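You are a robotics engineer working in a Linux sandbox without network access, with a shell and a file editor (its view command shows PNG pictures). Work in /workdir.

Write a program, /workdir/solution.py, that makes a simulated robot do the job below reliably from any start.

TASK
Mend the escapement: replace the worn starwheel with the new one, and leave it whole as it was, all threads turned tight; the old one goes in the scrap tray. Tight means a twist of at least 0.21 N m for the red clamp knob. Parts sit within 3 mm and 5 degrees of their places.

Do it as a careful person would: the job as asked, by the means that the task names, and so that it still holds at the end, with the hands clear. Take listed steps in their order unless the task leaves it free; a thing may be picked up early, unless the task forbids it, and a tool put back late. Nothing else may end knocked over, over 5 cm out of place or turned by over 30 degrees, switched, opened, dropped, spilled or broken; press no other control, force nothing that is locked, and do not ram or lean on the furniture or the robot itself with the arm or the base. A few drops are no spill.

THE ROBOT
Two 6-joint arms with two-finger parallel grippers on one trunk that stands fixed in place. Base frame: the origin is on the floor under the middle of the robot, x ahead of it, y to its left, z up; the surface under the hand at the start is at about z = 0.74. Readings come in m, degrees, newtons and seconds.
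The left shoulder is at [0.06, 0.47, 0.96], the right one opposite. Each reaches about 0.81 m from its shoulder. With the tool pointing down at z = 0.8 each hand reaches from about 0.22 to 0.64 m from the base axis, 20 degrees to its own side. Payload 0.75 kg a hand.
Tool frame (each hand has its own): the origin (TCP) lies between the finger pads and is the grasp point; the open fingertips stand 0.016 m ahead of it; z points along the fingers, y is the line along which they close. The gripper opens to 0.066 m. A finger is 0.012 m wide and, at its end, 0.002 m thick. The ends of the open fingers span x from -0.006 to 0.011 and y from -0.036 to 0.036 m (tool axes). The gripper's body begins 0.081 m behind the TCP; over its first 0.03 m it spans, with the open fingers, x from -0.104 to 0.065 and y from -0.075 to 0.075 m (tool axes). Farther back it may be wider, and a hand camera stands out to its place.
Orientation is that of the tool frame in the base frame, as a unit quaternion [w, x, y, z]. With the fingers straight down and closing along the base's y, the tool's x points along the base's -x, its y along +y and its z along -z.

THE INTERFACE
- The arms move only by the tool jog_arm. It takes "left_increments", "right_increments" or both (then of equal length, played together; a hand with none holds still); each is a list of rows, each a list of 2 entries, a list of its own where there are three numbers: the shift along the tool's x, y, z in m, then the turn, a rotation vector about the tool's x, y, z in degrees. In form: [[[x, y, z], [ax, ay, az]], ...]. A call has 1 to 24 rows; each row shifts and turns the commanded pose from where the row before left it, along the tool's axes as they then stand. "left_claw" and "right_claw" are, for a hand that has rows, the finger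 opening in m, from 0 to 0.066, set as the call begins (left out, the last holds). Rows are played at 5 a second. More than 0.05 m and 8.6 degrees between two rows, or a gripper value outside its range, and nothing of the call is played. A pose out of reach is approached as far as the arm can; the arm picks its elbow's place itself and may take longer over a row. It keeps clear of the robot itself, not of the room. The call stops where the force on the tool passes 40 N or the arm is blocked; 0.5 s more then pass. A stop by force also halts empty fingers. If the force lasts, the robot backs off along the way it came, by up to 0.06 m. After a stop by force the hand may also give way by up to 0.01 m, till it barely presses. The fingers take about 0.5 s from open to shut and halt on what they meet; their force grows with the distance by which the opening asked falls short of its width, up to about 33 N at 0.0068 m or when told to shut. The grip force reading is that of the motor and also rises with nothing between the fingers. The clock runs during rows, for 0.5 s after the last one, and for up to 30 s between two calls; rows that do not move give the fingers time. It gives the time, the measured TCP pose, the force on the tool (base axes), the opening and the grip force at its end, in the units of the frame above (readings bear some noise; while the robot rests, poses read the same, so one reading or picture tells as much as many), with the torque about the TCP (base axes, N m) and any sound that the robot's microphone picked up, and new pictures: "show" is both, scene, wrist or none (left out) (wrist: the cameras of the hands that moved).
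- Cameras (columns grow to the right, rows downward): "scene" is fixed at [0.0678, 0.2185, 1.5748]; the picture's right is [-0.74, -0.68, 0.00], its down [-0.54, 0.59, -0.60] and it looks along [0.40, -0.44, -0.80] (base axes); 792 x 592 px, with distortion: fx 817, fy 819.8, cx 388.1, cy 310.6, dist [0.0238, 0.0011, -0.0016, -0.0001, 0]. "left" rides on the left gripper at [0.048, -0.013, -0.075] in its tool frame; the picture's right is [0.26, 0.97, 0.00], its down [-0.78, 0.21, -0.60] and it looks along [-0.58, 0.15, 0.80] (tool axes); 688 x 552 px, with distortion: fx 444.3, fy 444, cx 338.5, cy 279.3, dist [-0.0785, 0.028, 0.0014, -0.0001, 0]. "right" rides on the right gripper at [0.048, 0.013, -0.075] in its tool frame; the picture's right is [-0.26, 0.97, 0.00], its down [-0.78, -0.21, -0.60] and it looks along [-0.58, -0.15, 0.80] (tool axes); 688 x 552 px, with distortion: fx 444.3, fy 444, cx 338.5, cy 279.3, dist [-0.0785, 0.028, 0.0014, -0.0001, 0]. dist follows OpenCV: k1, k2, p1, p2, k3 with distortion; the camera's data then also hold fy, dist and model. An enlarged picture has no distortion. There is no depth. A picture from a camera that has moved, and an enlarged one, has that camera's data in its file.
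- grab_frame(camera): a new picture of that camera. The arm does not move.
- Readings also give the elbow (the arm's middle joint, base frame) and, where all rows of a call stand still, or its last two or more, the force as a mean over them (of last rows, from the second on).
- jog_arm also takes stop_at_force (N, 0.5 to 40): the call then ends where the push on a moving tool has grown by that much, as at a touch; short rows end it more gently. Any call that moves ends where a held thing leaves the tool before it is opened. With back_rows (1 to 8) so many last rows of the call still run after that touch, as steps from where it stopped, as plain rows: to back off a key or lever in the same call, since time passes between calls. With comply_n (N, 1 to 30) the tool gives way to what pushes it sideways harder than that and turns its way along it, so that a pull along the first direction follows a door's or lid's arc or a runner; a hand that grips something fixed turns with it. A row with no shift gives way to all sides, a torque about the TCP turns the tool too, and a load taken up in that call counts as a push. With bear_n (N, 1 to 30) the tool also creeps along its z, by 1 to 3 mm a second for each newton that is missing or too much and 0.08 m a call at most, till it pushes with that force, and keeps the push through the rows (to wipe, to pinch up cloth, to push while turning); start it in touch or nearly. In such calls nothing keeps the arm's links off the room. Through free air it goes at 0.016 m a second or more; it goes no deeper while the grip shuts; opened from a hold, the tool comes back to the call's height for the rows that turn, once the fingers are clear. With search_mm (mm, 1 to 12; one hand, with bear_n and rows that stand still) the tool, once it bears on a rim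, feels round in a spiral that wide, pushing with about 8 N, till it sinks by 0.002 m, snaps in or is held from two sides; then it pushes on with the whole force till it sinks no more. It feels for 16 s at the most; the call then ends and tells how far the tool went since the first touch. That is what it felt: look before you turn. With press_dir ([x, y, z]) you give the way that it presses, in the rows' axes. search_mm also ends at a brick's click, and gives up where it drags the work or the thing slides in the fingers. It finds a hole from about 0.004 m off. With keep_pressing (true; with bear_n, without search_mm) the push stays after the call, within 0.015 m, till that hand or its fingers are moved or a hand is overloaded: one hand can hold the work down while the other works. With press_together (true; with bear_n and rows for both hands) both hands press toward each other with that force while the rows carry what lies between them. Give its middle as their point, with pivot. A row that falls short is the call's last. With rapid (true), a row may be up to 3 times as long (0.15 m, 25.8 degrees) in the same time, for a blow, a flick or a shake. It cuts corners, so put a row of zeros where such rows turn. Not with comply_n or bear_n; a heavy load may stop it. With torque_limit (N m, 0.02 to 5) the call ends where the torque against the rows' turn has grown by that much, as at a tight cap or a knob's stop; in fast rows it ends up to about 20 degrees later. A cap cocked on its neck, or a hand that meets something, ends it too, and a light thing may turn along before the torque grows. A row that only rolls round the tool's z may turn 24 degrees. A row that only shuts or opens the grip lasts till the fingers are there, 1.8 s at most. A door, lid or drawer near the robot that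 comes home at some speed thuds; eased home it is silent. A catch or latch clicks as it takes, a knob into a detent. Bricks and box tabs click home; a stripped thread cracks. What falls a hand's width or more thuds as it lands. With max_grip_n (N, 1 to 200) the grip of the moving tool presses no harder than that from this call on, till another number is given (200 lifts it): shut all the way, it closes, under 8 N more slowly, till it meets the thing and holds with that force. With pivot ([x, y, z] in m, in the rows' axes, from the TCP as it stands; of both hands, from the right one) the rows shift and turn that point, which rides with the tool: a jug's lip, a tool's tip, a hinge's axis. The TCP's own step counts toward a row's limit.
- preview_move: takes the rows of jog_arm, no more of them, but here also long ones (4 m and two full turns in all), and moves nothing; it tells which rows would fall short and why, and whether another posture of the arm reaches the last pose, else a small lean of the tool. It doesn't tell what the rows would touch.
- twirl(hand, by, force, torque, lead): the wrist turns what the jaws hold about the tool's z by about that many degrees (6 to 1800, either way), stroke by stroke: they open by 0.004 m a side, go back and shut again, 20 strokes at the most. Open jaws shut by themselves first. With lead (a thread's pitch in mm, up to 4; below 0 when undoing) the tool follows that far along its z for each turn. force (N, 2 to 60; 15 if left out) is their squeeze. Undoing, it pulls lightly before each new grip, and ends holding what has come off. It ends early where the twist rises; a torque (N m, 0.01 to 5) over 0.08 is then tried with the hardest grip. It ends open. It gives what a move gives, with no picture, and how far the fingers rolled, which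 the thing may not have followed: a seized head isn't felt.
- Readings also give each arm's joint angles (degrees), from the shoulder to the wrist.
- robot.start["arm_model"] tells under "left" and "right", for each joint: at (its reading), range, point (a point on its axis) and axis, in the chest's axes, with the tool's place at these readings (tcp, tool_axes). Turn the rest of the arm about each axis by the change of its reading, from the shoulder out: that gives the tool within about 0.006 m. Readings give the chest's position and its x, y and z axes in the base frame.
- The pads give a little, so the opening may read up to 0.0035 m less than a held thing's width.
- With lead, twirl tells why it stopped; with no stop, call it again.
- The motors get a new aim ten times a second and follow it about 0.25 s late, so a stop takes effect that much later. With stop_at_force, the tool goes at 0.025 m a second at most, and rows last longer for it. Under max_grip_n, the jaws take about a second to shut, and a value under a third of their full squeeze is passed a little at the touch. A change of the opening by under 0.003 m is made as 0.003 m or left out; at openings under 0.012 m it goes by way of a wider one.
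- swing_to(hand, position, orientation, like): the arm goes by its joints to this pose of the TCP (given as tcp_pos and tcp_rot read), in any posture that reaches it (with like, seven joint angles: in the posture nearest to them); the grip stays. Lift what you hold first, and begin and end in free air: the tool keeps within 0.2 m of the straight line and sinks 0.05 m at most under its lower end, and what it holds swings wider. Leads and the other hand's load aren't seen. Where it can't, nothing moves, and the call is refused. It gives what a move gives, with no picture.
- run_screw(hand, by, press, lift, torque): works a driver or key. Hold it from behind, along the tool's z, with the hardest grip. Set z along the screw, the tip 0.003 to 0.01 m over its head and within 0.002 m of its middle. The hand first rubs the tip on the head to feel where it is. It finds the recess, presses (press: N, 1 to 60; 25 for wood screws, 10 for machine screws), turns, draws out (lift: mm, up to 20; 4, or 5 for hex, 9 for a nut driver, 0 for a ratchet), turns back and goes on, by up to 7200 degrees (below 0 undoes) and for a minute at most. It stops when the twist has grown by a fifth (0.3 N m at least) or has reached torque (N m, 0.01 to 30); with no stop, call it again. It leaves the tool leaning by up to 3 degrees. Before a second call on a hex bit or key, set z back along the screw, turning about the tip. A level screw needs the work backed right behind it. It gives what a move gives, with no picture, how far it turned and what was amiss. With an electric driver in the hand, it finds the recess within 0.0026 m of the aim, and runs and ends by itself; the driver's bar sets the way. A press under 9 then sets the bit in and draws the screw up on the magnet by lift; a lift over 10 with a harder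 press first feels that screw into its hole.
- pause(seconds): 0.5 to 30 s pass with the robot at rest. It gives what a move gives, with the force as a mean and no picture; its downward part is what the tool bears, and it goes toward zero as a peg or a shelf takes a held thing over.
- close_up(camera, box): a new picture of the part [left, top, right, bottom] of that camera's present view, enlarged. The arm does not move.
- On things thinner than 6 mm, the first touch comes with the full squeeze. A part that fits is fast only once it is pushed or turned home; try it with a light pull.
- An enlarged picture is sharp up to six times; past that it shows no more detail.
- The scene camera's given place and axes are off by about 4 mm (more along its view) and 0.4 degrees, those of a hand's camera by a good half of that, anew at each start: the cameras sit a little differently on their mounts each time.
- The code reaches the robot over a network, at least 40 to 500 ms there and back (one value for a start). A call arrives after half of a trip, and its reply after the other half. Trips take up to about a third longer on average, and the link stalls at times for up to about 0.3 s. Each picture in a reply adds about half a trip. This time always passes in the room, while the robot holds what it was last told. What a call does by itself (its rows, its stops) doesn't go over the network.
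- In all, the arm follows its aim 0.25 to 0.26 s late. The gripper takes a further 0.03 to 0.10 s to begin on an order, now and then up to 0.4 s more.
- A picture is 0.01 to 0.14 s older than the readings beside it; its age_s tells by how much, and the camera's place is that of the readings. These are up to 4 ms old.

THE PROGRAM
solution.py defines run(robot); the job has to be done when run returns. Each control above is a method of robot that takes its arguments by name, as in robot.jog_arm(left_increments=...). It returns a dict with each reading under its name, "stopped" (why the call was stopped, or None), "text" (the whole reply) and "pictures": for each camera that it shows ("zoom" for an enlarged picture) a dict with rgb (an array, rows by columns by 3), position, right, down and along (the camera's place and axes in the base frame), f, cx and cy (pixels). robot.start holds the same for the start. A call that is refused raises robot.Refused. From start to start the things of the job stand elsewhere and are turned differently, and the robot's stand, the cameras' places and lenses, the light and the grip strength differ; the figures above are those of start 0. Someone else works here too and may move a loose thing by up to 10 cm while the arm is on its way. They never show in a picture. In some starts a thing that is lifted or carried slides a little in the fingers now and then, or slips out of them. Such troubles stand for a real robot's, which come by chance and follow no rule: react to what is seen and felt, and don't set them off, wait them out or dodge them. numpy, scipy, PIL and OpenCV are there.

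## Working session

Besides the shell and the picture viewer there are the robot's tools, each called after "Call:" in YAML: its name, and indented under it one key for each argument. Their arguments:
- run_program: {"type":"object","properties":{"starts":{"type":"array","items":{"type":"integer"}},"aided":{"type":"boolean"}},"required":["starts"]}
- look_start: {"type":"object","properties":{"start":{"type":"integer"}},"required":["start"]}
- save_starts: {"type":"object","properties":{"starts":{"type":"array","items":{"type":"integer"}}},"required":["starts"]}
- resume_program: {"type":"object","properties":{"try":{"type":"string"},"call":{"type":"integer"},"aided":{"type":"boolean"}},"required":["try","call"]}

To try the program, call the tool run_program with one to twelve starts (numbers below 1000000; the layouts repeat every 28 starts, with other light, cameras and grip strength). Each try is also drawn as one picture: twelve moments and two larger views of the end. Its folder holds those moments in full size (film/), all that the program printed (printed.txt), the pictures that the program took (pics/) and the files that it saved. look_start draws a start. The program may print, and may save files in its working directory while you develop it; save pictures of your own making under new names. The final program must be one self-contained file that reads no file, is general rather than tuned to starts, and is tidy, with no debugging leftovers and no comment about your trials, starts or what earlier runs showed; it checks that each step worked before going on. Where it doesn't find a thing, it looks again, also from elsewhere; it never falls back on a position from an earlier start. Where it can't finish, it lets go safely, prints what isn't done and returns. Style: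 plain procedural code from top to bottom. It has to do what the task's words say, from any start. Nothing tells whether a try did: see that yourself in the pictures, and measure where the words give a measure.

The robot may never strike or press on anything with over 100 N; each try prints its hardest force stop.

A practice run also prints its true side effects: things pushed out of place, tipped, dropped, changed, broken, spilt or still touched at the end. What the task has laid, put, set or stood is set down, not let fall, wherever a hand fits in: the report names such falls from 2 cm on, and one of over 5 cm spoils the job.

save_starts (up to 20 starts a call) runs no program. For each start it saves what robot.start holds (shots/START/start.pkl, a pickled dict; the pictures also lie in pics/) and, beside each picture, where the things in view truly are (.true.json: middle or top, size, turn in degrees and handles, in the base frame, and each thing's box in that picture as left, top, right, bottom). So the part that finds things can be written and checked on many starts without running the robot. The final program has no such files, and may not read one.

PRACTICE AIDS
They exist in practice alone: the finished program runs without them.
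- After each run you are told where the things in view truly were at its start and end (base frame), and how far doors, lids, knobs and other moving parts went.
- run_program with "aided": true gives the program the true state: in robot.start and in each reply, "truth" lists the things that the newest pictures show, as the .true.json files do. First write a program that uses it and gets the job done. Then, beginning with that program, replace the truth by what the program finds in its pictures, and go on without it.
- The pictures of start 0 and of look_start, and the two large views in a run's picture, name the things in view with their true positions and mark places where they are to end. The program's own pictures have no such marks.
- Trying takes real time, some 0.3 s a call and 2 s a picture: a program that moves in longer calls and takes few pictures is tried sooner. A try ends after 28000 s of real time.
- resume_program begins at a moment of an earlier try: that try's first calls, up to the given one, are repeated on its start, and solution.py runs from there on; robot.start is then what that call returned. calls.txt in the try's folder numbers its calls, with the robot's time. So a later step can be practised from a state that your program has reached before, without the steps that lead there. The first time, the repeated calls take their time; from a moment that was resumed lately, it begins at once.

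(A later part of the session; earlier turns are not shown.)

```bash
cd /workdir && ls src dev runs && wc -l src/*.py && cat src/a_geom.py src/b_parts.py
```

```text
dev:
P.pkl
all.py
arm0.py
ba.py
build.py
dbg.py
fing.pkl
kin0.py
lib0.py
models.py
mont.py
mount.pkl
vis.py

runs:
003_start0
004_start0
005_start0
006_start0
007_start0
008_start0
009_start0

src:
a_geom.py
b_parts.py
c_vision.py
d_arm.py
dev_hooks.py
e_look.py
f_survey.py
g_hands.py
h_task.py
  102 src/a_geom.py
   69 src/b_parts.py
  146 src/c_vision.py
  176 src/d_arm.py
   45 src/dev_hooks.py
  138 src/e_look.py
  111 src/f_survey.py
  189 src/g_hands.py
   69 src/h_task.py
 1045 total
import numpy as np
import cv2
from scipy.spatial.transform import Rotation

MM = 0.001
DEG = np.pi / 180

# ---------------------------------------------------------------- poses


def pose_of(pos=(0, 0, 0), rot=np.eye(3)):
    T = np.eye(4)
    T[:3, :3], T[:3, 3] = rot, pos
    return T


def turn(axis, degrees):
    return pose_of(rot=Rotation.from_euler(axis, degrees, degrees=True).as_matrix())


def shift(x, y, z):
    return pose_of((x, y, z))


def inv(T):
    return pose_of(-T[:3, :3].T @ T[:3, 3], T[:3, :3].T)


def from_twist(v):
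    return pose_of(v[:3], Rotation.from_rotvec(v[3:]).as_matrix())


def to_twist(T):
    return np.r_[T[:3, 3], Rotation.from_matrix(T[:3, :3]).as_rotvec()]


def carry(T, points):
    return np.asarray(points) @ T[:3, :3].T + T[:3, 3]


def spread(millimetres, degrees):
    return np.diag(np.r_[np.array(millimetres) * MM, np.array(degrees) * DEG] ** 2)


def unit(v):
    return v / (np.linalg.norm(v, axis=-1, keepdims=True) + 1e-12)

# ---------------------------------------------------------------- shapes


TONES = np.array([[-1 / 3, -1 / 3, -1 / 3], [1 / 3, 1 / 3, 1 / 3], [0.5, 0.5, -1], [1, -1, 0], [-1, 1, 0], [1, 0, -1]], np.float32)
PLAIN, DARK, LIGHT, YELLOW, RED, GREEN, ORANGE = range(-1, 6)
NEVER, NEAR, ALWAYS = range(3)


def circle(r, x=0.0, y=0.0, n=40):
    a = np.arange(n) * 2 * np.pi / n
    return np.c_[x + r * np.cos(a), y + r * np.sin(a)]


def box(a, b, cut=0.0, x=0.0, y=0.0):
    half = [(a, b - cut), (a - cut, b), (cut - a, b), (-a, b - cut)] if cut else [(a, b), (-a, b)]
    return np.vstack([half, -np.array(half)]) + (x, y)


def rim(outline, z, up, tone, pitch=2.0, crease=NEAR, flare=0.0):
    """Samples along a level outline (mm): point, tangent, the two faces' normals, tone, and whether it shows as a crease."""
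    rows = []
    for a, b in zip(outline, np.roll(outline, -1, 0)):
        t = unit(b - a)
        n = max(1, int(round(np.linalg.norm(b - a) / pitch)))
        for s in (np.arange(n) + 0.5) / n:
            rows.append([*(a + s * (b - a)) * MM, z * MM, *t, 0, 0, 0, up, *unit(np.array([t[1], -t[0], flare])), tone, crease])
    return rows


def walls(low, z0, high, z1):
    """Corners of two like outlines at two heights, and the normals of the walls between them."""
    A, B = np.c_[low, np.full(len(low), z0)] * MM, np.c_[high, np.full(len(high), z1)] * MM
    return A, B, unit(np.cross(unit(np.roll(A, -1, 0) - A), unit(B - A)))


def uprights(low, z0, high, z1, tone, pitch=2.0):
    A, B, N = walls(low, z0, high, z1)
    n = max(1, int(round((z1 - z0) / pitch)))
    return [[*(a + (k + 0.5) / n * (b - a)), *unit(b - a), *n1, *n2, tone, 0]
            for a, b, n1, n2 in zip(A, B, np.roll(N, 1, 0), N) if np.cross(n1, n2)[2] > 0 for k in range(n)]


def prism(outline, z0, z1, tone, pitch=2.0):
    return rim(outline, z1, 1, tone, pitch) + rim(outline, z0, -1, tone, pitch) + uprights(outline, z0, outline, z1, tone, pitch)


def solid(low, z0, z1, high=None):
    """The planes round a convex prism or frustum (mm), for telling what it hides."""
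    A, B, N = walls(low, z0, low if high is None else high, z1)
    return np.vstack([np.c_[N, (N * A).sum(1)], [0, 0, 1, z1 * MM], [0, 0, -1, -z0 * MM]])


def shape(edges, solids):
    return {'edges': np.array(edges, float), 'solids': solids}


def placed(body, T):
    E, R = body['edges'].copy(), T[:3, :3]
    E[:, :3] = carry(T, E[:, :3])
    for k in (3, 6, 9):
        E[:, k:k + 3] = E[:, k:k + 3] @ R.T
    return shape(E, [np.c_[p[:, :3] @ R.T, p[:, 3] + p[:, :3] @ R.T @ T[:3, 3]] for p in body['solids']])


def joined(*bodies):
    return shape(np.vstack([b['edges'] for b in bodies]), [s for b in bodies for s in b['solids']])


def fingers_shape(gap):
    edges, solids = [], []
    for side in (1, -1):
        def section(x0, x1, y0, y1):
            corners = np.array([(x1, y0), (x1, y1), (x0, y1), (x0, y0)]) + (0, gap / MM / 2)
            return corners if side > 0 else (corners * (1, -1))[::-1]
        tip, root = section(-1.15, 8.9, 0.1, 1.8), section(-17.05, 18.05, 4.4, 21)
        edges += rim(tip, 15.2, 1, DARK, 0.7, NEVER, 0.1) + uprights(root, -30, tip, 15.2, DARK, 1.5)
        solids += [solid(root, -30, 15.2, tip), solid(section(-32, 27, 5, 45), -75, -30, root), solid(section(0, 30, 6, 45), -75, -42)]
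    return shape(edges, solids)


def housing_shape():
    plate, block, shaft = box(55.05, 80.15), box(39.95, 62, 3.9), box(4, 4)
    edges = prism(plate, 0, 7.5, DARK, 3) + rim(block, 34, 1, PLAIN, 3) + uprights(block, 7.5, block, 34, PLAIN, 3)
    edges += rim(circle(28.95, n=60)[::-1], 34, 1, PLAIN, 3) + rim(shaft, 42, 1, PLAIN, 1.6) + uprights(shaft, 34, shaft, 42, PLAIN)
    solids = [solid(plate, 0, 7.5), solid(block, 7.5, 34), solid(shaft, 34, 42)]
    for side, top in ((1, 46.2), (-1, 54.3)):
        rail, peg = box(22.5, 2.33, 0, 62.5, 6.52 * side), circle(3, 0, 44.1 * side, 16)
        edges += rim(rail, 34.1, 1, PLAIN, 3) + uprights(peg, 34, peg, top - 1, PLAIN) + rim(circle(1.95, 0, 44.1 * side, 8), top, 1, PLAIN, flare=1)
        solids += [solid(rail, 18, 34.1), solid(peg[::2], 34, top - 1)]
    return shape(edges, solids)


def guard_shape():
    slab = box(24.95, 56, 4.95)
    edges = prism(slab, 0, 11, YELLOW, 2.5) + rim(circle(18.25)[::-1], 11, 1, YELLOW, 3, ALWAYS)
    for y in (-44.1, 44.1):
        edges += rim(circle(3.7, 0, y, 16)[::-1], 11, 1, YELLOW, 2, ALWAYS)
    return shape(edges, [solid(slab, 0, 11)])


def knob_shape():
    a = np.arange(60) * np.pi / 30
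    head, stem = (13.85 + np.cos(5 * a))[:, None] * np.c_[np.cos(a), np.sin(a)], circle(8, n=24)
    edges = rim(head, 23.9, 1, RED, 2, NEVER) + rim(head, 13.7, -1, RED) + uprights(head, 13.7, head, 23.9, RED)
    edges += rim(stem, 0, -1, RED) + uprights(stem, 0, stem, 13.7, RED)
    edges += rim(circle(6.2, n=24)[::-1], 25.2, 1, RED, 2, ALWAYS, 5) + rim(circle(3.27, n=16)[::-1], 25.2, 1, LIGHT, 2, ALWAYS, 5)
    return shape(edges, [solid(circle(12.85, n=15), 13.7, 23.9), solid(circle(8, n=12), 0, 13.7)])


def wheel_shape(tone, radius=27.5, notch=3.85, pitch=26.5):
    x = (radius ** 2 - notch ** 2 + pitch ** 2) / (2 * pitch)
    a, b = np.arccos(x / radius), np.arccos((x - pitch) / notch)
    s, t = np.linspace(-b, b - 2 * np.pi, 9), np.linspace(a, np.pi / 4 - a, 7)[1:-1]
    tooth = np.r_[np.c_[pitch + notch * np.cos(s), notch * np.sin(s)], radius * np.c_[np.cos(t), np.sin(t)]]
    disc, hub = np.vstack([tooth @ turn('z', 45 * k)[:2, :2].T for k in range(8)]), circle(10.8, n=32)
    edges = rim(disc, 7.6, 1, tone, 3, ALWAYS if tone == GREEN else NEAR) + rim(hub, 30, 1, PLAIN) + uprights(hub, 7.6, hub, 30, PLAIN)
    edges += rim(box(4.95, 4.95)[::-1], 30, 1, LIGHT, 1.2, ALWAYS, 5)
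    return shape(edges, [solid(circle(radius, n=16), 0, 7.6), solid(circle(10.8, n=16), 7.6, 30)])


def tray_shape():
    wall = box(60, 50, 4)
    return shape(prism(wall, 0, 28, ORANGE, 4), [solid(wall, 0, 28)])
```

```bash
cd /workdir && cat src/c_vision.py src/d_arm.py
```

```text
# ---------------------------------------------------------------- pictures


def project(pic, X):
    x, y = (X[:, :2] / np.maximum(X[:, 2:], 1e-3)).T
    k1, k2, p1, p2, k3 = pic.get('dist', np.zeros(5))
    r2 = np.minimum(x * x + y * y, 2.0)
    g = 1 + r2 * (k1 + r2 * (k2 + r2 * k3))
    u = x * g + 2 * p1 * x * y + p2 * (r2 + 2 * x * x)
    v = y * g + 2 * p2 * x * y + p1 * (r2 + 2 * y * y)
    return np.c_[pic['f'] * u + pic['cx'], pic.get('fy', pic['f']) * v + pic['cy']]


def rays(pic, uv):
    K = np.array([[pic['f'], 0, pic['cx']], [0, pic.get('fy', pic['f']), pic['cy']], [0, 0, 1.0]])
    xy = cv2.undistortPoints(np.asarray(uv, float).reshape(-1, 1, 2), K, np.asarray(pic.get('dist', np.zeros(5)), float))[:, 0]
    return np.c_[xy, np.ones(len(xy))]


def stated_pose(pic):
    return pose_of(pic['position'], Rotation.from_matrix(np.array([pic['right'], pic['down'], pic['along']]).T).as_matrix())


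def hidden(X, body, T, grow):
    """Which points (camera frame) lie behind a body that stands at T, grown by a margin."""
    eye, P = inv(T)[:3, 3], carry(inv(T), X)
    out = np.zeros(len(X), bool)
    for planes in body['solids']:
        room = planes[:, 3] + grow - planes[:, :3] @ eye
        rate = (P - eye) @ planes[:, :3].T
        s = room / np.where(np.abs(rate) < 1e-12, 1e-12, rate)
        out |= np.where(rate < 0, s, 0).max(1).clip(0) < np.where(rate >= 0, s, 1).min(1).clip(None, 1)
    return out


def seen_edges(pic, body, T, others, creases):
    """The body's edge samples that are in view: index, pixel, outward normal, tone, and whether the edge is sure to show."""
    E, R = body['edges'], T[:3, :3]
    X = carry(T, E[:, :3])
    n1, n2 = E[:, 6:9] @ R.T, E[:, 9:12] @ R.T
    f1, f2 = (n1 * X).sum(1) < 0, (n2 * X).sum(1) < 0
    k = np.flatnonzero(((f1 != f2) | (f1 & f2 & (E[:, 13] > 1 - creases))) & (X[:, 2] > 0.02))
    uv = project(pic, X[k])
    h, w = pic['rgb'].shape[:2]
    k = k[(uv > 3).all(1) & (uv < (w - 4, h - 4)).all(1)]
    k = k[~hidden(X[k], body, T, -0.25 * MM)]
    for other, To, grow in others:
        k = k[~hidden(X[k], other, To, grow)]
    uv = project(pic, X[k])
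    t = unit(project(pic, X[k] + 1e-4 * E[k, 3:6] @ R.T) - uv)
    n = np.c_[t[:, 1], -t[:, 0]]
    n *= np.where(((project(pic, X[k] + 1e-4 * (n1[k] + n2[k])) - uv) * n).sum(1) < 0, -1, 1)[:, None]
    sure = (f1[k] != f2[k]) | (E[k, 13] == ALWAYS)
    return k, uv, n, np.where(sure, E[k, 12], PLAIN).astype(int), sure


def smooth(pic, sigma):
    if sigma not in pic:
        pic[sigma] = cv2.GaussianBlur(pic['rgb'].astype(np.float32), (0, 0), sigma)
    return pic[sigma]


def find_steps(pic, uv, n, tone, reach):
    """Along each normal, the offset (pixels) and strength of the best step in that edge's tone."""
    s = np.arange(-reach - 1.5, reach + 1.6, 0.5)
    at = (uv[:, None] + s[None, :, None] * n[:, None]).astype(np.float32)
    side = np.c_[n[:, 1], -n[:, 0]][:, None].astype(np.float32)
    strip = sum(cv2.remap(smooth(pic, 0.7), at + d * side, None, cv2.INTER_LINEAR, borderMode=cv2.BORDER_REPLICATE) for d in (-1, 0, 1)) / 3
    step = strip[:, :-4] - strip[:, 4:]
    g = np.where(tone[:, None] < 0, np.abs(step.mean(2)), (step * TONES[tone][:, None]).sum(2))
    peak = (g[:, 1:-1] >= g[:, :-2]) & (g[:, 1:-1] > g[:, 2:]) & (g[:, 1:-1] > 3)
    s = s[3:-3]
    merit = np.where(peak, np.sqrt(g[:, 1:-1].clip(0)) * np.exp(-0.5 * (s / reach) ** 2), 0)
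    j, i = merit.argmax(1), np.arange(len(uv))
    a, b, c = g[i, j], g[i, j + 1], g[i, j + 2]
    return s[j] + 0.25 * ((a - c) / np.minimum(a - 2 * b + c, -1e-6)).clip(-1, 1), np.where(merit[i, j] > 0, b, 0)


def fit(pic, body, T0, doubt, others=(), start=None, reaches=(8, 5, 3, 2, 2)):
    """Pull a body's pose (camera frame) onto the picture's edges. doubt: the guess's covariance along and about the body's axes.
    Gives the pose, the doubt left, the share of the outline that was found and the number of samples that agree."""
    T, prior = T0 if start is None else start, np.linalg.inv(doubt)
    for reach in reaches:
        k, uv, n, tone, sure = seen_edges(pic, body, T, others, reach <= 3)
        if len(k) < 12:
            return {'pose': T0, 'doubt': doubt, 'share': 0.0, 'count': 0}
        offset, strength = find_steps(pic, uv, n, tone, reach)
        goal, P = uv + offset[:, None] * n, body['edges'][k, :3]
        for cut in (1.5, 1.0, 0.7, 0.5):
            X = carry(T, P)
            miss = ((goal - project(pic, X)) * n).sum(1)
            g = (np.c_[n, -(n * X[:, :2]).sum(1) / X[:, 2]] * pic['f'] / X[:, 2:]) @ T[:3, :3]
            A = np.c_[g, np.cross(P, g)]
            w = np.minimum(strength / 15, 1) * (1 - np.minimum(np.abs(miss) / (cut * reach + 0.5), 1) ** 2) ** 2 / max(2, reach / 2) ** 2
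            known = A.T @ (A * w[:, None]) + prior
            T = T @ from_twist(np.linalg.solve(known, A.T @ (w * miss) - prior @ to_twist(inv(T0) @ T)))
    good = (np.abs(miss) < 1.0) & (strength > 5)
    return {'pose': T, 'doubt': np.linalg.inv(known), 'share': good[sure].sum() / max(1, sure.sum()), 'count': int(good.sum())}


def sweep(pic, body, T0, others, span, yaws=(0,)):
    """Try the body's outline at all shifts within span pixels and at these yaws; gives the best pose."""
    cell = int(np.clip(span / 12, 1, 3))
    m = int(span / cell) + 1
    img = cv2.resize(smooth(pic, 0.7 * cell), None, fx=1 / cell, fy=1 / cell, interpolation=cv2.INTER_AREA)
    grads = np.stack([cv2.Sobel(img, -1, 1, 0) @ TONES.T, cv2.Sobel(img, -1, 0, 1) @ TONES.T], -1) / 8
    grads = np.pad(grads.transpose(2, 0, 1, 3), ((0, 0), (m, m + 1), (m, m + 1), (0, 0)))
    best, found = -np.inf, T0
    for yaw in yaws:
        T = T0 @ turn('z', yaw)
        k, uv, n, tone, _ = seen_edges(pic, body, T, others, False)
        score = np.zeros((2 * m + 1, 2 * m + 1))
        for (u, v), normal, t in zip((uv / cell).astype(int), n, tone):
            step = np.tanh(-(grads[max(t, 0), v:v + 2 * m + 1, u:u + 2 * m + 1] @ normal) / 8)
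            score += step if t != PLAIN else 0.5 * np.abs(step)
        if len(k) and score.max() / np.sqrt(len(k)) > best:
            best = score.max() / np.sqrt(len(k))
            move = (np.array(np.unravel_index(score.argmax(), score.shape))[::-1] - m) * cell
            a, b = unit(rays(pic, [uv.mean(0), uv.mean(0) + move]))
            found = from_twist(np.r_[0, 0, 0, np.cross(a, b)]) @ T
    return found


def colours(pic):
    """Hue, saturation and brightness, with the picture's greys made neutral and 1 bright."""
    if 'hsv' not in pic:
        greys = smooth(pic, 0.7)[::6, ::6].reshape(-1, 3)
        greys = greys[(greys.min(1) > 0.7 * greys.max(1)) & (greys.max(1) > 70) & (greys.max(1) < 245)]
        white = np.median(greys, 0) if len(greys) > 200 else np.full(3, 130)
        pic['hsv'] = cv2.cvtColor((smooth(pic, 0.7) / white).astype(np.float32), cv2.COLOR_RGB2HSV)
    return pic['hsv']


def patches(pic, C, hue, z):
    """Where patches of a hue lie if they are at the height z, and their areas (square metres)."""
    h, s, v = cv2.split(colours(pic))
    mask = (((h - hue[0]) % 360 < hue[1] - hue[0]) & (s > hue[2]) & (v > 0.15)).astype(np.uint8)
    mask = cv2.morphologyEx(cv2.morphologyEx(mask, cv2.MORPH_OPEN, np.ones((3, 3))), cv2.MORPH_CLOSE, np.ones((7, 7)))
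    _, _, stats, middles = cv2.connectedComponentsWithStats(mask)
    found = []
    for pixels, middle in zip(stats[1:, 4], middles[1:]):
        ray = C[:3, :3] @ rays(pic, middle)[0]
        depth = (z - C[2, 3]) / min(ray[2], -1e-6)
        if pixels > 25 and 0 < depth < 2:
            found.append((C[:3, 3] + depth * ray, pixels * (depth / pic['f']) ** 2))
    return found

# ---------------------------------------------------------------- arms


JOINTS = [0, 1, 3, 4, 5, 6]
DOWN = pose_of(rot=np.diag([-1.0, 1.0, -1.0]))
STILL = [[0, 0, 0], [0, 0, 0]]
OPEN = 0.066
REACH = 0.596


def make_arm(robot, hand):
    start, model = robot.start, robot.start['arm_model'][hand]
    chest = pose_of(start['chest position'], np.array(start['chest axes']).T)
    arm = {'robot': robot, 'hand': hand, 'side': 1 if hand == 'left' else -1, 'load': None, 'parked': False,
           'at': np.array(model['at'])[JOINTS] * DEG, 'range': np.array(model['range'])[JOINTS] * DEG,
           'point': carry(chest, np.array(model['point'])[JOINTS]), 'axis': unit(np.array(model['axis'])[JOINTS] @ chest[:3, :3].T),
           'home': chest @ pose_of(model['tcp'], Rotation.from_matrix(np.array(model['tool_axes']).T).as_matrix()),
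           'error': np.zeros(9), 'error_doubt': np.diag(np.r_[np.array([0.8, 1, 1.5, 2.5, 2.5, 2.5]) * DEG, [7 * MM] * 2, 4 * MM] ** 2),
           'band': np.c_[[0, -0.8, 0.4, 0, -0.2, 0], [0.16, 0.85, 0.15, 0.12, 0.08, 0.05]] * DEG,
           'band_doubt': np.array([np.diag([0.5, h]) * DEG ** 2 for h in (0.005, 0.1, 0.01, 0.003, 0.003, 0.001)]),
           'mount_doubt': spread([2.3] * 3, [0.23] * 3)}
    take_reading(arm, start)
    arm['aim'] = forward(arm, arm['q'])[0]
    arm['mount'] = inv(arm['aim']) @ stated_pose(arm['pic'])
    arm['stated_mount'] = arm['mount']  # DEV
    return arm


def forward(arm, q):
    T, axes, points = np.eye(4), [], []
    for axis, point, angle in zip(arm['axis'], arm['point'], q - arm['at']):
        axes.append(T[:3, :3] @ axis)
        points.append(carry(T, point))
        R = cv2.Rodrigues(axis * angle)[0]
        T = T @ pose_of(point - R @ point, R)
    T = T @ arm['home']
    return T, np.vstack([np.cross(axes, T[:3, 3] - np.array(points)).T, np.transpose(axes)])


def way_to(T, goal):
    return np.r_[goal[:3, 3] - T[:3, 3], cv2.Rodrigues(goal[:3, :3] @ T[:3, :3].T)[0][:, 0]]


def tool(arm, q=None):
    """Where the tool truly is: the readings with the errors that the camera has shown."""
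    return shift(*arm['error'][6:]) @ forward(arm, (arm['q'] if q is None else q) + arm['error'][:6])[0]


def camera(arm):
    return tool(arm) @ arm['mount']


def joints_for(arm, goal, q):
    goal, q = shift(*-arm['error'][6:]) @ goal, q + arm['error'][:6]
    for _ in range(40):
        T, J = forward(arm, q)
        step = np.linalg.solve(J.T @ J + 2e-5 * np.eye(6), J.T @ way_to(T, goal))
        q = q + step * min(1, 0.4 / (np.abs(step).max() + 1e-12))
        q[2] = max(q[2], 8 * DEG)
        if np.abs(step).max() < 2e-5:
            break
    return q - arm['error'][:6]


def posture_for(arm, goal):
    q = joints_for(arm, goal, np.r_[arm['q'][:5], 0])
    q[5] = (q[5] + np.pi) % (2 * np.pi) - np.pi
    return q


def stretch(arm, T):
    return np.linalg.norm(carry(T, [0, 0, -0.2]) - arm['error'][6:] - arm['point'][1])


def take_reading(arm, reply):
    hand = arm['hand']
    q = np.array(reply[hand + '_joint angles'])[JOINTS] * DEG
    T, J = forward(arm, q)
    arm['q'] = q + np.linalg.pinv(J[:3]) @ (reply[hand + '_tcp_pos'] - T[:3, 3])
    arm['gap'], arm['reply'] = reply[hand + '_finger_gap'], reply
    arm['pic'] = dict(reply['pictures'][hand]) if hand in reply.get('pictures', {}) else None


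def picture(arm):
    if arm['pic'] is None:
        play(arm, [], still=1, show='wrist')
    return arm['pic']


def play(arm, aims, claw=None, still=0, show='none', **options):
    """Send commanded poses as rows. False if the robot stopped the call."""
    rows, T = [], arm['aim']
    for aim in aims:
        v = to_twist(inv(T) @ aim)
        roll_only = np.abs(v[:5]).max() < 1e-6
        n = int(max(np.linalg.norm(v[:3]) / 0.048, np.linalg.norm(v[3:]) / ((23.9 if roll_only else 8.4) * DEG))) + 1
        for k in range(n):
            step = to_twist(inv(from_twist(v * k / n)) @ from_twist(v * (k + 1) / n)).round(7)
            rows.append([step[:3].tolist(), (step[3:] / DEG).tolist()])
        T = aim
    rows += [STILL] * still
    if claw is not None:
        options[arm['hand'] + '_claw'] = float(claw)
    for k in range(0, len(rows), 24):
        reply = arm['robot'].jog_arm(**{arm['hand'] + '_increments': rows[k:k + 24]}, show=show if k + 24 >= len(rows) else 'none', **options)
        take_reading(arm, reply)
        arm['dev_aim'] = T if k + 24 >= len(rows) else None  # DEV
        remark(arm)  # DEV
        if reply['stopped']:
            arm['aim'] = forward(arm, arm['q'])[0]
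            arm['band_doubt'][:, 0, 0] += DEG ** 2
            return False
    arm['aim'] = T
    return True


def move(arm, goal, pace=0.03, free=True, wiggle=0, **options):
    """Straight to a true pose. Each joint is ordered past its goal by its friction band, which free moves keep learning.
    A wiggle (degrees of roll) at the end brings the arm to rest nearer to its order."""
    start, end = tool(arm), posture_for(arm, goal)
    roll = np.clip(end[5], -172 * DEG, 172 * DEG) - arm['q'][5]
    way = way_to(start, tool(arm, np.r_[end[:5], arm['q'][5]]))
    n = int(max(np.linalg.norm(way[:3]) / pace, np.linalg.norm(way_to(start, goal)[3:]) / (7 * DEG), (abs(roll) - np.linalg.norm(way[3:])) / (7 * DEG))) + 1
    qs = [arm['q']]
    for k in range(1, n + 1):
        qs.append(joints_for(arm, pose_of(start[:3, 3] + way[:3] * k / n, cv2.Rodrigues(way[3:] * k / n)[0] @ start[:3, :3]), qs[-1]))
    qs = np.array(qs)
    qs[:, 5] += np.linspace(0, roll, n + 1)
    sides = np.sign(np.diff(qs, axis=0)) * (np.abs(np.diff(qs, axis=0)) > 0.03 * DEG / n)
    aims = [forward(arm, q)[0] for q in qs[1:] + arm['band'][:, 0] + sides * arm['band'][:, 1]]
    done = play(arm, aims + [aims[-1] @ turn('z', k * wiggle) for k in (1, -1, 1, 0) if wiggle], **options)
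    far = np.linalg.norm(way[:3]) + 0.05 * abs(roll)
    arm['error_doubt'] += np.diag(np.r_[[1.5 * DEG] * 6, [8 * MM] * 3] ** 2) * far ** 2
    if done and free:
        arm['band_doubt'] += np.diag([(0.015 * DEG) ** 2 + (3 * DEG * far) ** 2, (0.003 * DEG) ** 2 + (0.3 * DEG * far) ** 2])
        for j in np.flatnonzero(sides[-1]):
            h, P = np.array([1, sides[-1, j]]), arm['band_doubt'][j]
            gain = P @ h / (h @ P @ h + ((0.06, 0.15, 0.2, 0.08, 0.12, 0.1)[j] * (1 if wiggle else 2) * DEG + 2 * DEG * far) ** 2)
            arm['band'][j] += gain * (qs[-1, j] - arm['q'][j])
            arm['band_doubt'][j] = P - np.outer(gain, h @ P)
        arm['band'][:, 1] = arm['band'][:, 1].clip(0, 1.6 * DEG)
    return done


def settle(arm, goal, within=1.2 * MM, tries=4, **options):
    for _ in range(tries):
        move(arm, goal, wiggle=1.5, **options)
        miss = way_to(tool(arm), goal)
        note('      miss', miss[:3] / MM, miss[3:] / DEG)  # DEV
        if np.linalg.norm(miss[:3] * (1, 1, 0.4)) < within:
            return True
    return False


def grip(arm, gap, **options):
    play(arm, [], claw=gap, still=3, **options)


def hand_pose(point, yaw, lean=0.0):
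    """The tool at a point, its camera looking along yaw, its fingers leaning that way."""
    return shift(*point) @ turn('z', yaw) @ turn('y', -lean) @ DOWN


def raised(T, by):
    return shift(0, 0, by) @ T


def bearing(arm, point):
    d = np.asarray(point)[:2] - arm['point'][1, :2]
    return np.arctan2(d[1], d[0]) / DEG


def yaw_of(T):
    return np.arctan2(T[1, 0], T[0, 0]) / DEG
```

```bash
cd /workdir && cat src/e_look.py src/f_survey.py
```

```text
# ---------------------------------------------------------------- finding things


TABLE = 0.74
HOUSING, KNOB, GUARD, WORN, NEW, TRAY = 'housing', 'red clamp knob', 'yellow guard', 'worn starwheel', 'new starwheel', 'scrap tray'
WHEEL = {'size': (0.028, 0.028, 0.030), 'period': 90, 'twins': (0, 45), 'seat': shift(0, 0, 0.026), 'entry': 0.016, 'hold': (0.003, 0.008, 0.018), 'width': 0.0216, 'area': 2e-3}
PARTS = {
    HOUSING: {'body': housing_shape(), 'size': (0.058, 0.082, 0.055)},
    KNOB: {'body': knob_shape(), 'size': (0.015, 0.015, 0.025), 'hue': (-12, 9, 0.5), 'area': 7e-4, 'period': 72, 'twins': (0, 24, 48),
           'seat': shift(0, -0.0441, 0.045), 'entry': 0.0093, 'hold': (0, 0.0047, 0.0188), 'width': 0.0277},
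    GUARD: {'body': guard_shape(), 'size': (0.025, 0.056, 0.011), 'hue': (37, 54, 0.58), 'area': 4.5e-3, 'period': 180, 'twins': (0,),
            'seat': shift(0, 0, 0.034), 'entry': 0.0203, 'hold': (-0.005, 0.012, 0.0055), 'width': 0.0497},
    WORN: {**WHEEL, 'body': wheel_shape(DARK), 'hue': (20, 38, 0.33)},
    NEW: {**WHEEL, 'body': wheel_shape(GREEN), 'hue': (120, 152, 0.38)},
    TRAY: {'body': tray_shape(), 'size': (0.060, 0.050, 0.028), 'hue': (11, 24, 0.55), 'area': 1.2e-2, 'period': 180, 'twins': (0,)}}


def level(T, z):
    return shift(T[0, 3], T[1, 3], z) @ turn('z', yaw_of(T))


def screens(job, C, but, arm=None):
    """What may stand between a camera and a thing: the other things, and the hand's own fingers and load."""
    others = [(PARTS[name]['body'], inv(C) @ T, 0.3 * MM) for name, T in job['at'].items() if name not in but]
    if arm:
        others.append((fingers_shape(arm['gap']), inv(arm['mount']), 1 * MM))
        if arm['load'] and arm['load'] not in but:
            others.append((PARTS[arm['load']]['body'], inv(arm['mount']) @ arm['hold'], 1.5 * MM))
    return others


def calibrate(arm):
    """The camera's true place on the hand, from where it sees the fingers."""
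    pic, body, T0 = picture(arm), fingers_shape(arm['gap']), inv(arm['mount'])
    first = arm['mount_doubt'][0, 0] > (2 * MM) ** 2
    seen = fit(pic, body, T0, arm['mount_doubt'], start=sweep(pic, body, T0, (), 24) if first else None)
    note('   mount', arm['hand'], pic['time_s'] if 'time_s' in pic else '', tw(arm['stated_mount'] @ seen['pose']), seen['share'], seen['count'])  # DEV
    if seen['share'] > 0.55:
        arm['mount'], arm['mount_doubt'] = inv(seen['pose']), seen['doubt'] + spread([0.3] * 3, [0.02] * 3)


def sensitivity(arm, W):
    """How the arm's errors show in the pose at which its camera sees a thing at W."""
    J = np.c_[forward(arm, arm['q'] + arm['error'][:6])[1], np.eye(6)[:, :3]]
    return -np.vstack([W[:3, :3].T @ (J[:3] + np.cross(J[3:].T, W[:3, 3] - tool(arm)[:3, 3]).T), W[:3, :3].T @ J[3:]])


def learn(arm, W, doubt, seen):
    """Put the arm's errors right by a sighting of a level thing that was expected at W."""
    H = sensitivity(arm, W)
    gain = arm['error_doubt'] @ H.T @ np.linalg.inv(doubt)
    for _ in range(2):
        arm['error'] += gain @ to_twist(inv(W) @ camera(arm) @ seen['pose'])
    arm['error_doubt'] = arm['error_doubt'] - gain @ (doubt - seen['doubt']) @ gain.T


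def whole_shape(job):
    return joined(PARTS[HOUSING]['body'], *[placed(PARTS[name]['body'], inv(job['at'][HOUSING]) @ job['at'][name]) for name in job['seated']])


def sight_housing(job, arm):
    """The housing is fixed to the table, so each sight of it tells where the hand truly is."""
    W, pic = job['at'][HOUSING], picture(arm)
    arm['error_doubt'] += np.diag(np.r_[[0.1 * DEG] * 6, [0.3 * MM] * 3] ** 2)
    H, C = sensitivity(arm, W), camera(arm)
    doubt, T0 = H @ arm['error_doubt'] @ H.T + spread([0.02] * 3, [0.02] * 3), inv(C) @ W
    body, others = PARTS[HOUSING]['body'], screens(job, C, [HOUSING], arm)
    seen = fit(pic, body, T0, doubt, others)
    if seen['share'] < 0.6:
        whole, fixed = whole_shape(job), screens(job, C, [HOUSING, *job['seated']], arm)
        span = min(110, 15 + 3 * np.sqrt(np.trace(doubt[:2, :2])) * pic['f'] / max(T0[2, 3], 0.1))
        rough = fit(pic, whole, T0, 4 * doubt, fixed, sweep(pic, whole, T0, fixed, span, (-4, 0, 4)), (14, 10, 6, 4, 3))['pose']
        again = fit(pic, body, T0, 4 * doubt, screens(job, W @ inv(rough), [HOUSING], arm), rough)
        if again['count'] > seen['count']:
            seen, doubt, arm['error_doubt'] = again, 4 * doubt, 4 * arm['error_doubt']
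    good = seen['share'] > 0.45 and seen['count'] > 35
    log(arm, HOUSING, seen, tw(inv(T0) @ seen['pose']), good)  # DEV
    if good:
        learn(arm, W, doubt, seen)
    return good


def best_fit(pic, name, T0, doubt, others):
    return max((fit(pic, PARTS[name]['body'], T0 @ turn('z', twin), doubt, others) for twin in PARTS[name]['twins']), key=lambda seen: seen['count'])


def candidates(job, name, pic, C, z):
    """Level poses at the patches of a thing's colour, those nearest to its last place first."""
    part, near = PARTS[name], job['at'].get(name, job['at'].get(HOUSING, shift(0.4, 0, 0)))[:3, 3]
    places = [p for p, area in patches(pic, C, part['hue'], z + part['size'][2] / 2) if 0.15 < area / part['area'] < 2.5 and np.linalg.norm((p - near)[:2]) < 0.45]
    return [shift(p[0], p[1], z) for p in sorted(places, key=lambda p: np.linalg.norm((p - near)[:2]))[:4]]


def swept(pic, name, T0, others):
    part = PARTS[name]
    span = (0.004 + 0.5 * part['size'][1]) * pic['f'] / max(T0[2, 3], 0.08)
    return sweep(pic, part['body'], T0, others, span, np.arange(0, part['period'] / len(part['twins']), 6))


def sight(job, arm, name):
    """Find a standing part in the hand camera's picture: where it was, else at a patch of its colour."""
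    pic, C, last = picture(arm), camera(arm), job['at'].get(name)
    z, seated = TABLE if last is None else last[2, 3], name in job['seated']
    others = screens(job, C, [name], arm)
    own = spread([1.5, 1.5, 3] if seated else [8, 8, 0.3], [0.3, 0.3, 10])
    for W in [last] * (last is not None) + [None]:
        guesses = [W] if W is not None else [] if seated else [level(C @ swept(pic, name, inv(C) @ T, others), z) for T in candidates(job, name, pic, C, z)]
        for W in guesses:
            H = sensitivity(arm, W)
            doubt = H @ arm['error_doubt'] @ H.T + own
            seen = best_fit(pic, name, inv(C) @ W, doubt, others)
            good = seen['share'] > 0.55 and seen['count'] > 35
            log(arm, name, seen, tw(inv(W) @ C @ seen['pose']), good)  # DEV
            if good:
                if not seated:
                    learn(arm, level(C @ seen['pose'], z), doubt, seen)
                T = camera(arm) @ seen['pose']
                job['at'][name] = level(T, T[2, 3] if seated else z)
                return True
    return False


def sight_load(job, arm):
    """How the held part sits in the fingers."""
    name, pic = arm['load'], picture(arm)
    T0 = inv(arm['mount']) @ arm['hold']
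    fingers = [(fingers_shape(arm['gap']), inv(arm['mount']), 1 * MM)]
    doubt = spread([2, 2, 2], [2, 2, 4])
    seen = fit(pic, PARTS[name]['body'], T0, doubt, fingers)
    if seen['share'] < 0.6:
        start = sweep(pic, PARTS[name]['body'], T0, fingers, 45, (-12, -6, 0, 6, 12))
        seen = max(seen, fit(pic, PARTS[name]['body'], T0, 9 * doubt, fingers, start, (14, 10, 6, 4, 3, 2, 2)), key=lambda s: s['count'])
    good = seen['share'] > 0.45 and seen['count'] > 30
    log(arm, 'held ' + name, seen, tw(inv(T0) @ seen['pose']), good)  # DEV
    if good:
        arm['hold'] = arm['mount'] @ seen['pose']
    return good


def park(job, arm):
    if not arm['parked']:
        go(job, arm, hand_pose((0.25, 0.34 * arm['side'], TABLE + 0.25), -50 * arm['side']))
        arm['parked'] = True


def call_in(job, arm):
    """One hand works at a time; the other waits aside."""
    park(job, job['arms'][arm is job['arms'][0]])
    arm['parked'] = False


def scene_view(job):
    pic = dict(job['robot'].grab_frame(camera='scene')['pictures']['scene'])
    return pic, job['scene']


def views(job):
    """Pictures of the table with their cameras' poses: the fixed camera's first, then the free hands' from above."""
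    free = [arm for arm in job['arms'] if not arm['load']]
    for arm in free:
        park(job, arm)
    yield *scene_view(job), None
    for x, y, yaw in ((0.28, 0.06, -10), (0.28, 0.24, -10), (0.42, 0.2, -90)):
        for arm in free:
            call_in(job, arm)
            go(job, arm, hand_pose((x, y * arm['side'], TABLE + 0.22), yaw * arm['side'], -8))
            if HOUSING in job['at']:
                sight_housing(job, arm)
            yield picture(arm), camera(arm), arm


def find_housing(job):
    body = joined(PARTS[HOUSING]['body'], *[placed(PARTS[name]['body'], PARTS[name]['seat']) for name in job['seated']])
    for pic, C, arm in views(job):
        for W in candidates(job, GUARD, pic, C, TABLE + 0.04):
            T0 = inv(C) @ level(W, TABLE)
            others = screens(job, C, [], arm)
            T0 = sweep(pic, body, T0, others, 0.035 * pic['f'] / T0[2, 3], range(0, 360, 6))
            seen = fit(pic, body, T0, spread([15] * 3, [4, 4, 6] if arm else [0.5, 0.5, 6]), others)
            note('   find housing', tw(C @ seen['pose']), seen['share'], seen['count'])  # DEV
            if seen['share'] > 0.45 and seen['count'] > 150:
                W = job['at'][HOUSING] = level(C @ seen['pose'], TABLE)
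                job['at'].update({name: W @ PARTS[name]['seat'] for name in job['seated']})
                if not arm:
                    job['scene'] = shift(*(W - C @ seen['pose'])[:3, 3]) @ C
                    map_table(job, pic, job['scene'])
                return pic if not arm else None
    raise RuntimeError('the escapement was not found')


def spot_in(job, name, pic, C, arm):
    others = screens(job, C, [name], arm)
    for W in candidates(job, name, pic, C, TABLE):
        seen = best_fit(pic, name, swept(pic, name, inv(C) @ W, others), spread([8, 8, 6], [2, 2, 10]), others)
        note('   find', name, tw(C @ seen['pose']), seen['share'], seen['count'])  # DEV
        if seen['share'] > 0.45 and seen['count'] > 30:
            job['at'][name] = level(C @ seen['pose'], TABLE)
            return True
    return False


def find(job, name):
    for pic, C, arm in views(job):
        if spot_in(job, name, pic, C, arm):
            return
    raise RuntimeError(f'the {name} was not found')


CELL = 0.0025
GRID = np.stack(np.meshgrid(np.arange(0.1, 0.7, CELL), np.arange(-0.45, 0.5, CELL), TABLE, indexing='ij'), -1)[:, :, 0]


def gap_to(job, name, points):
    """The distance from points on the table to a thing's footprint."""
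    size, p = np.array(PARTS[name]['size'][:2]), np.abs(carry(inv(job['at'][name]), points)[..., :2])
    return np.linalg.norm(p, axis=-1) - size[0] if size[0] == size[1] else np.linalg.norm((p - size).clip(0), axis=-1)


def map_table(job, pic, C):
    """Mark the cells in which a picture shows the plain table top that surrounds the housing."""
    X = carry(inv(C), GRID.reshape(-1, 3))
    uv = project(pic, X).reshape(*GRID.shape[:2], 2).astype(np.float32)
    _, saturation, bright = cv2.split(cv2.remap(colours(pic), uv, None, cv2.INTER_NEAREST))
    bright = cv2.GaussianBlur(bright, (0, 0), 0.8)
    ring = (np.abs(gap_to(job, HOUSING, GRID) - 0.04) < 0.02) & (saturation < 0.15) & (bright > 0.6)
    if ring.sum() > 300:
        bright /= np.median(bright[ring])
        even = cv2.morphologyEx(bright, cv2.MORPH_GRADIENT, np.ones((3, 3))) < 0.1
        plain = even & (saturation < 0.15) & (np.abs(bright - 1) < 0.3) & (X[:, 2] > 0.05).reshape(even.shape)
        labels = cv2.connectedComponents(plain.astype(np.uint8), connectivity=4)[1]
        touching = np.bincount(labels[ring & plain], minlength=labels.max() + 1) > 40
        job['table'] |= cv2.morphologyEx(touching[labels].astype(np.uint8), cv2.MORPH_CLOSE, np.ones((5, 5))) > 0


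def free_spots(job, name):
    """Level poses on the bare table with room for a part and the fingers, the handiest first."""
    W, size = job['at'][HOUSING], PARTS[name]['size']
    room = cv2.distanceTransform(job['table'].astype(np.uint8), cv2.DIST_L2, 5) * CELL + 0.008
    for other in job['at']:
        if other != name:
            room = np.minimum(room, gap_to(job, other, GRID) - 0.006)
    spots = []
    for yaw in (0, 90) if name == GUARD else (0,):
        along = np.round((W @ turn('z', yaw))[:2, 1] * (size[1] - size[0]) / CELL).astype(int)
        spare = np.min([np.roll(room, k * along, (0, 1)) for k in (-1, 0, 1)], 0) - size[0] - 0.016
        cost = np.linalg.norm(GRID - W[:3, 3], axis=-1) + 0.6 * (GRID[..., 0] - W[0, 3] + 0.05).clip(0) - 3 * spare.clip(None, 0.015) + yaw / 3000
        spots += [(c, shift(*p) @ turn('z', yaw_of(W) + yaw)) for c, p in zip(cost[::4, ::4][spare[::4, ::4] > 0], GRID[::4, ::4][spare[::4, ::4] > 0])]
    return [T for _, T in sorted(spots, key=lambda spot: spot[0])]
```

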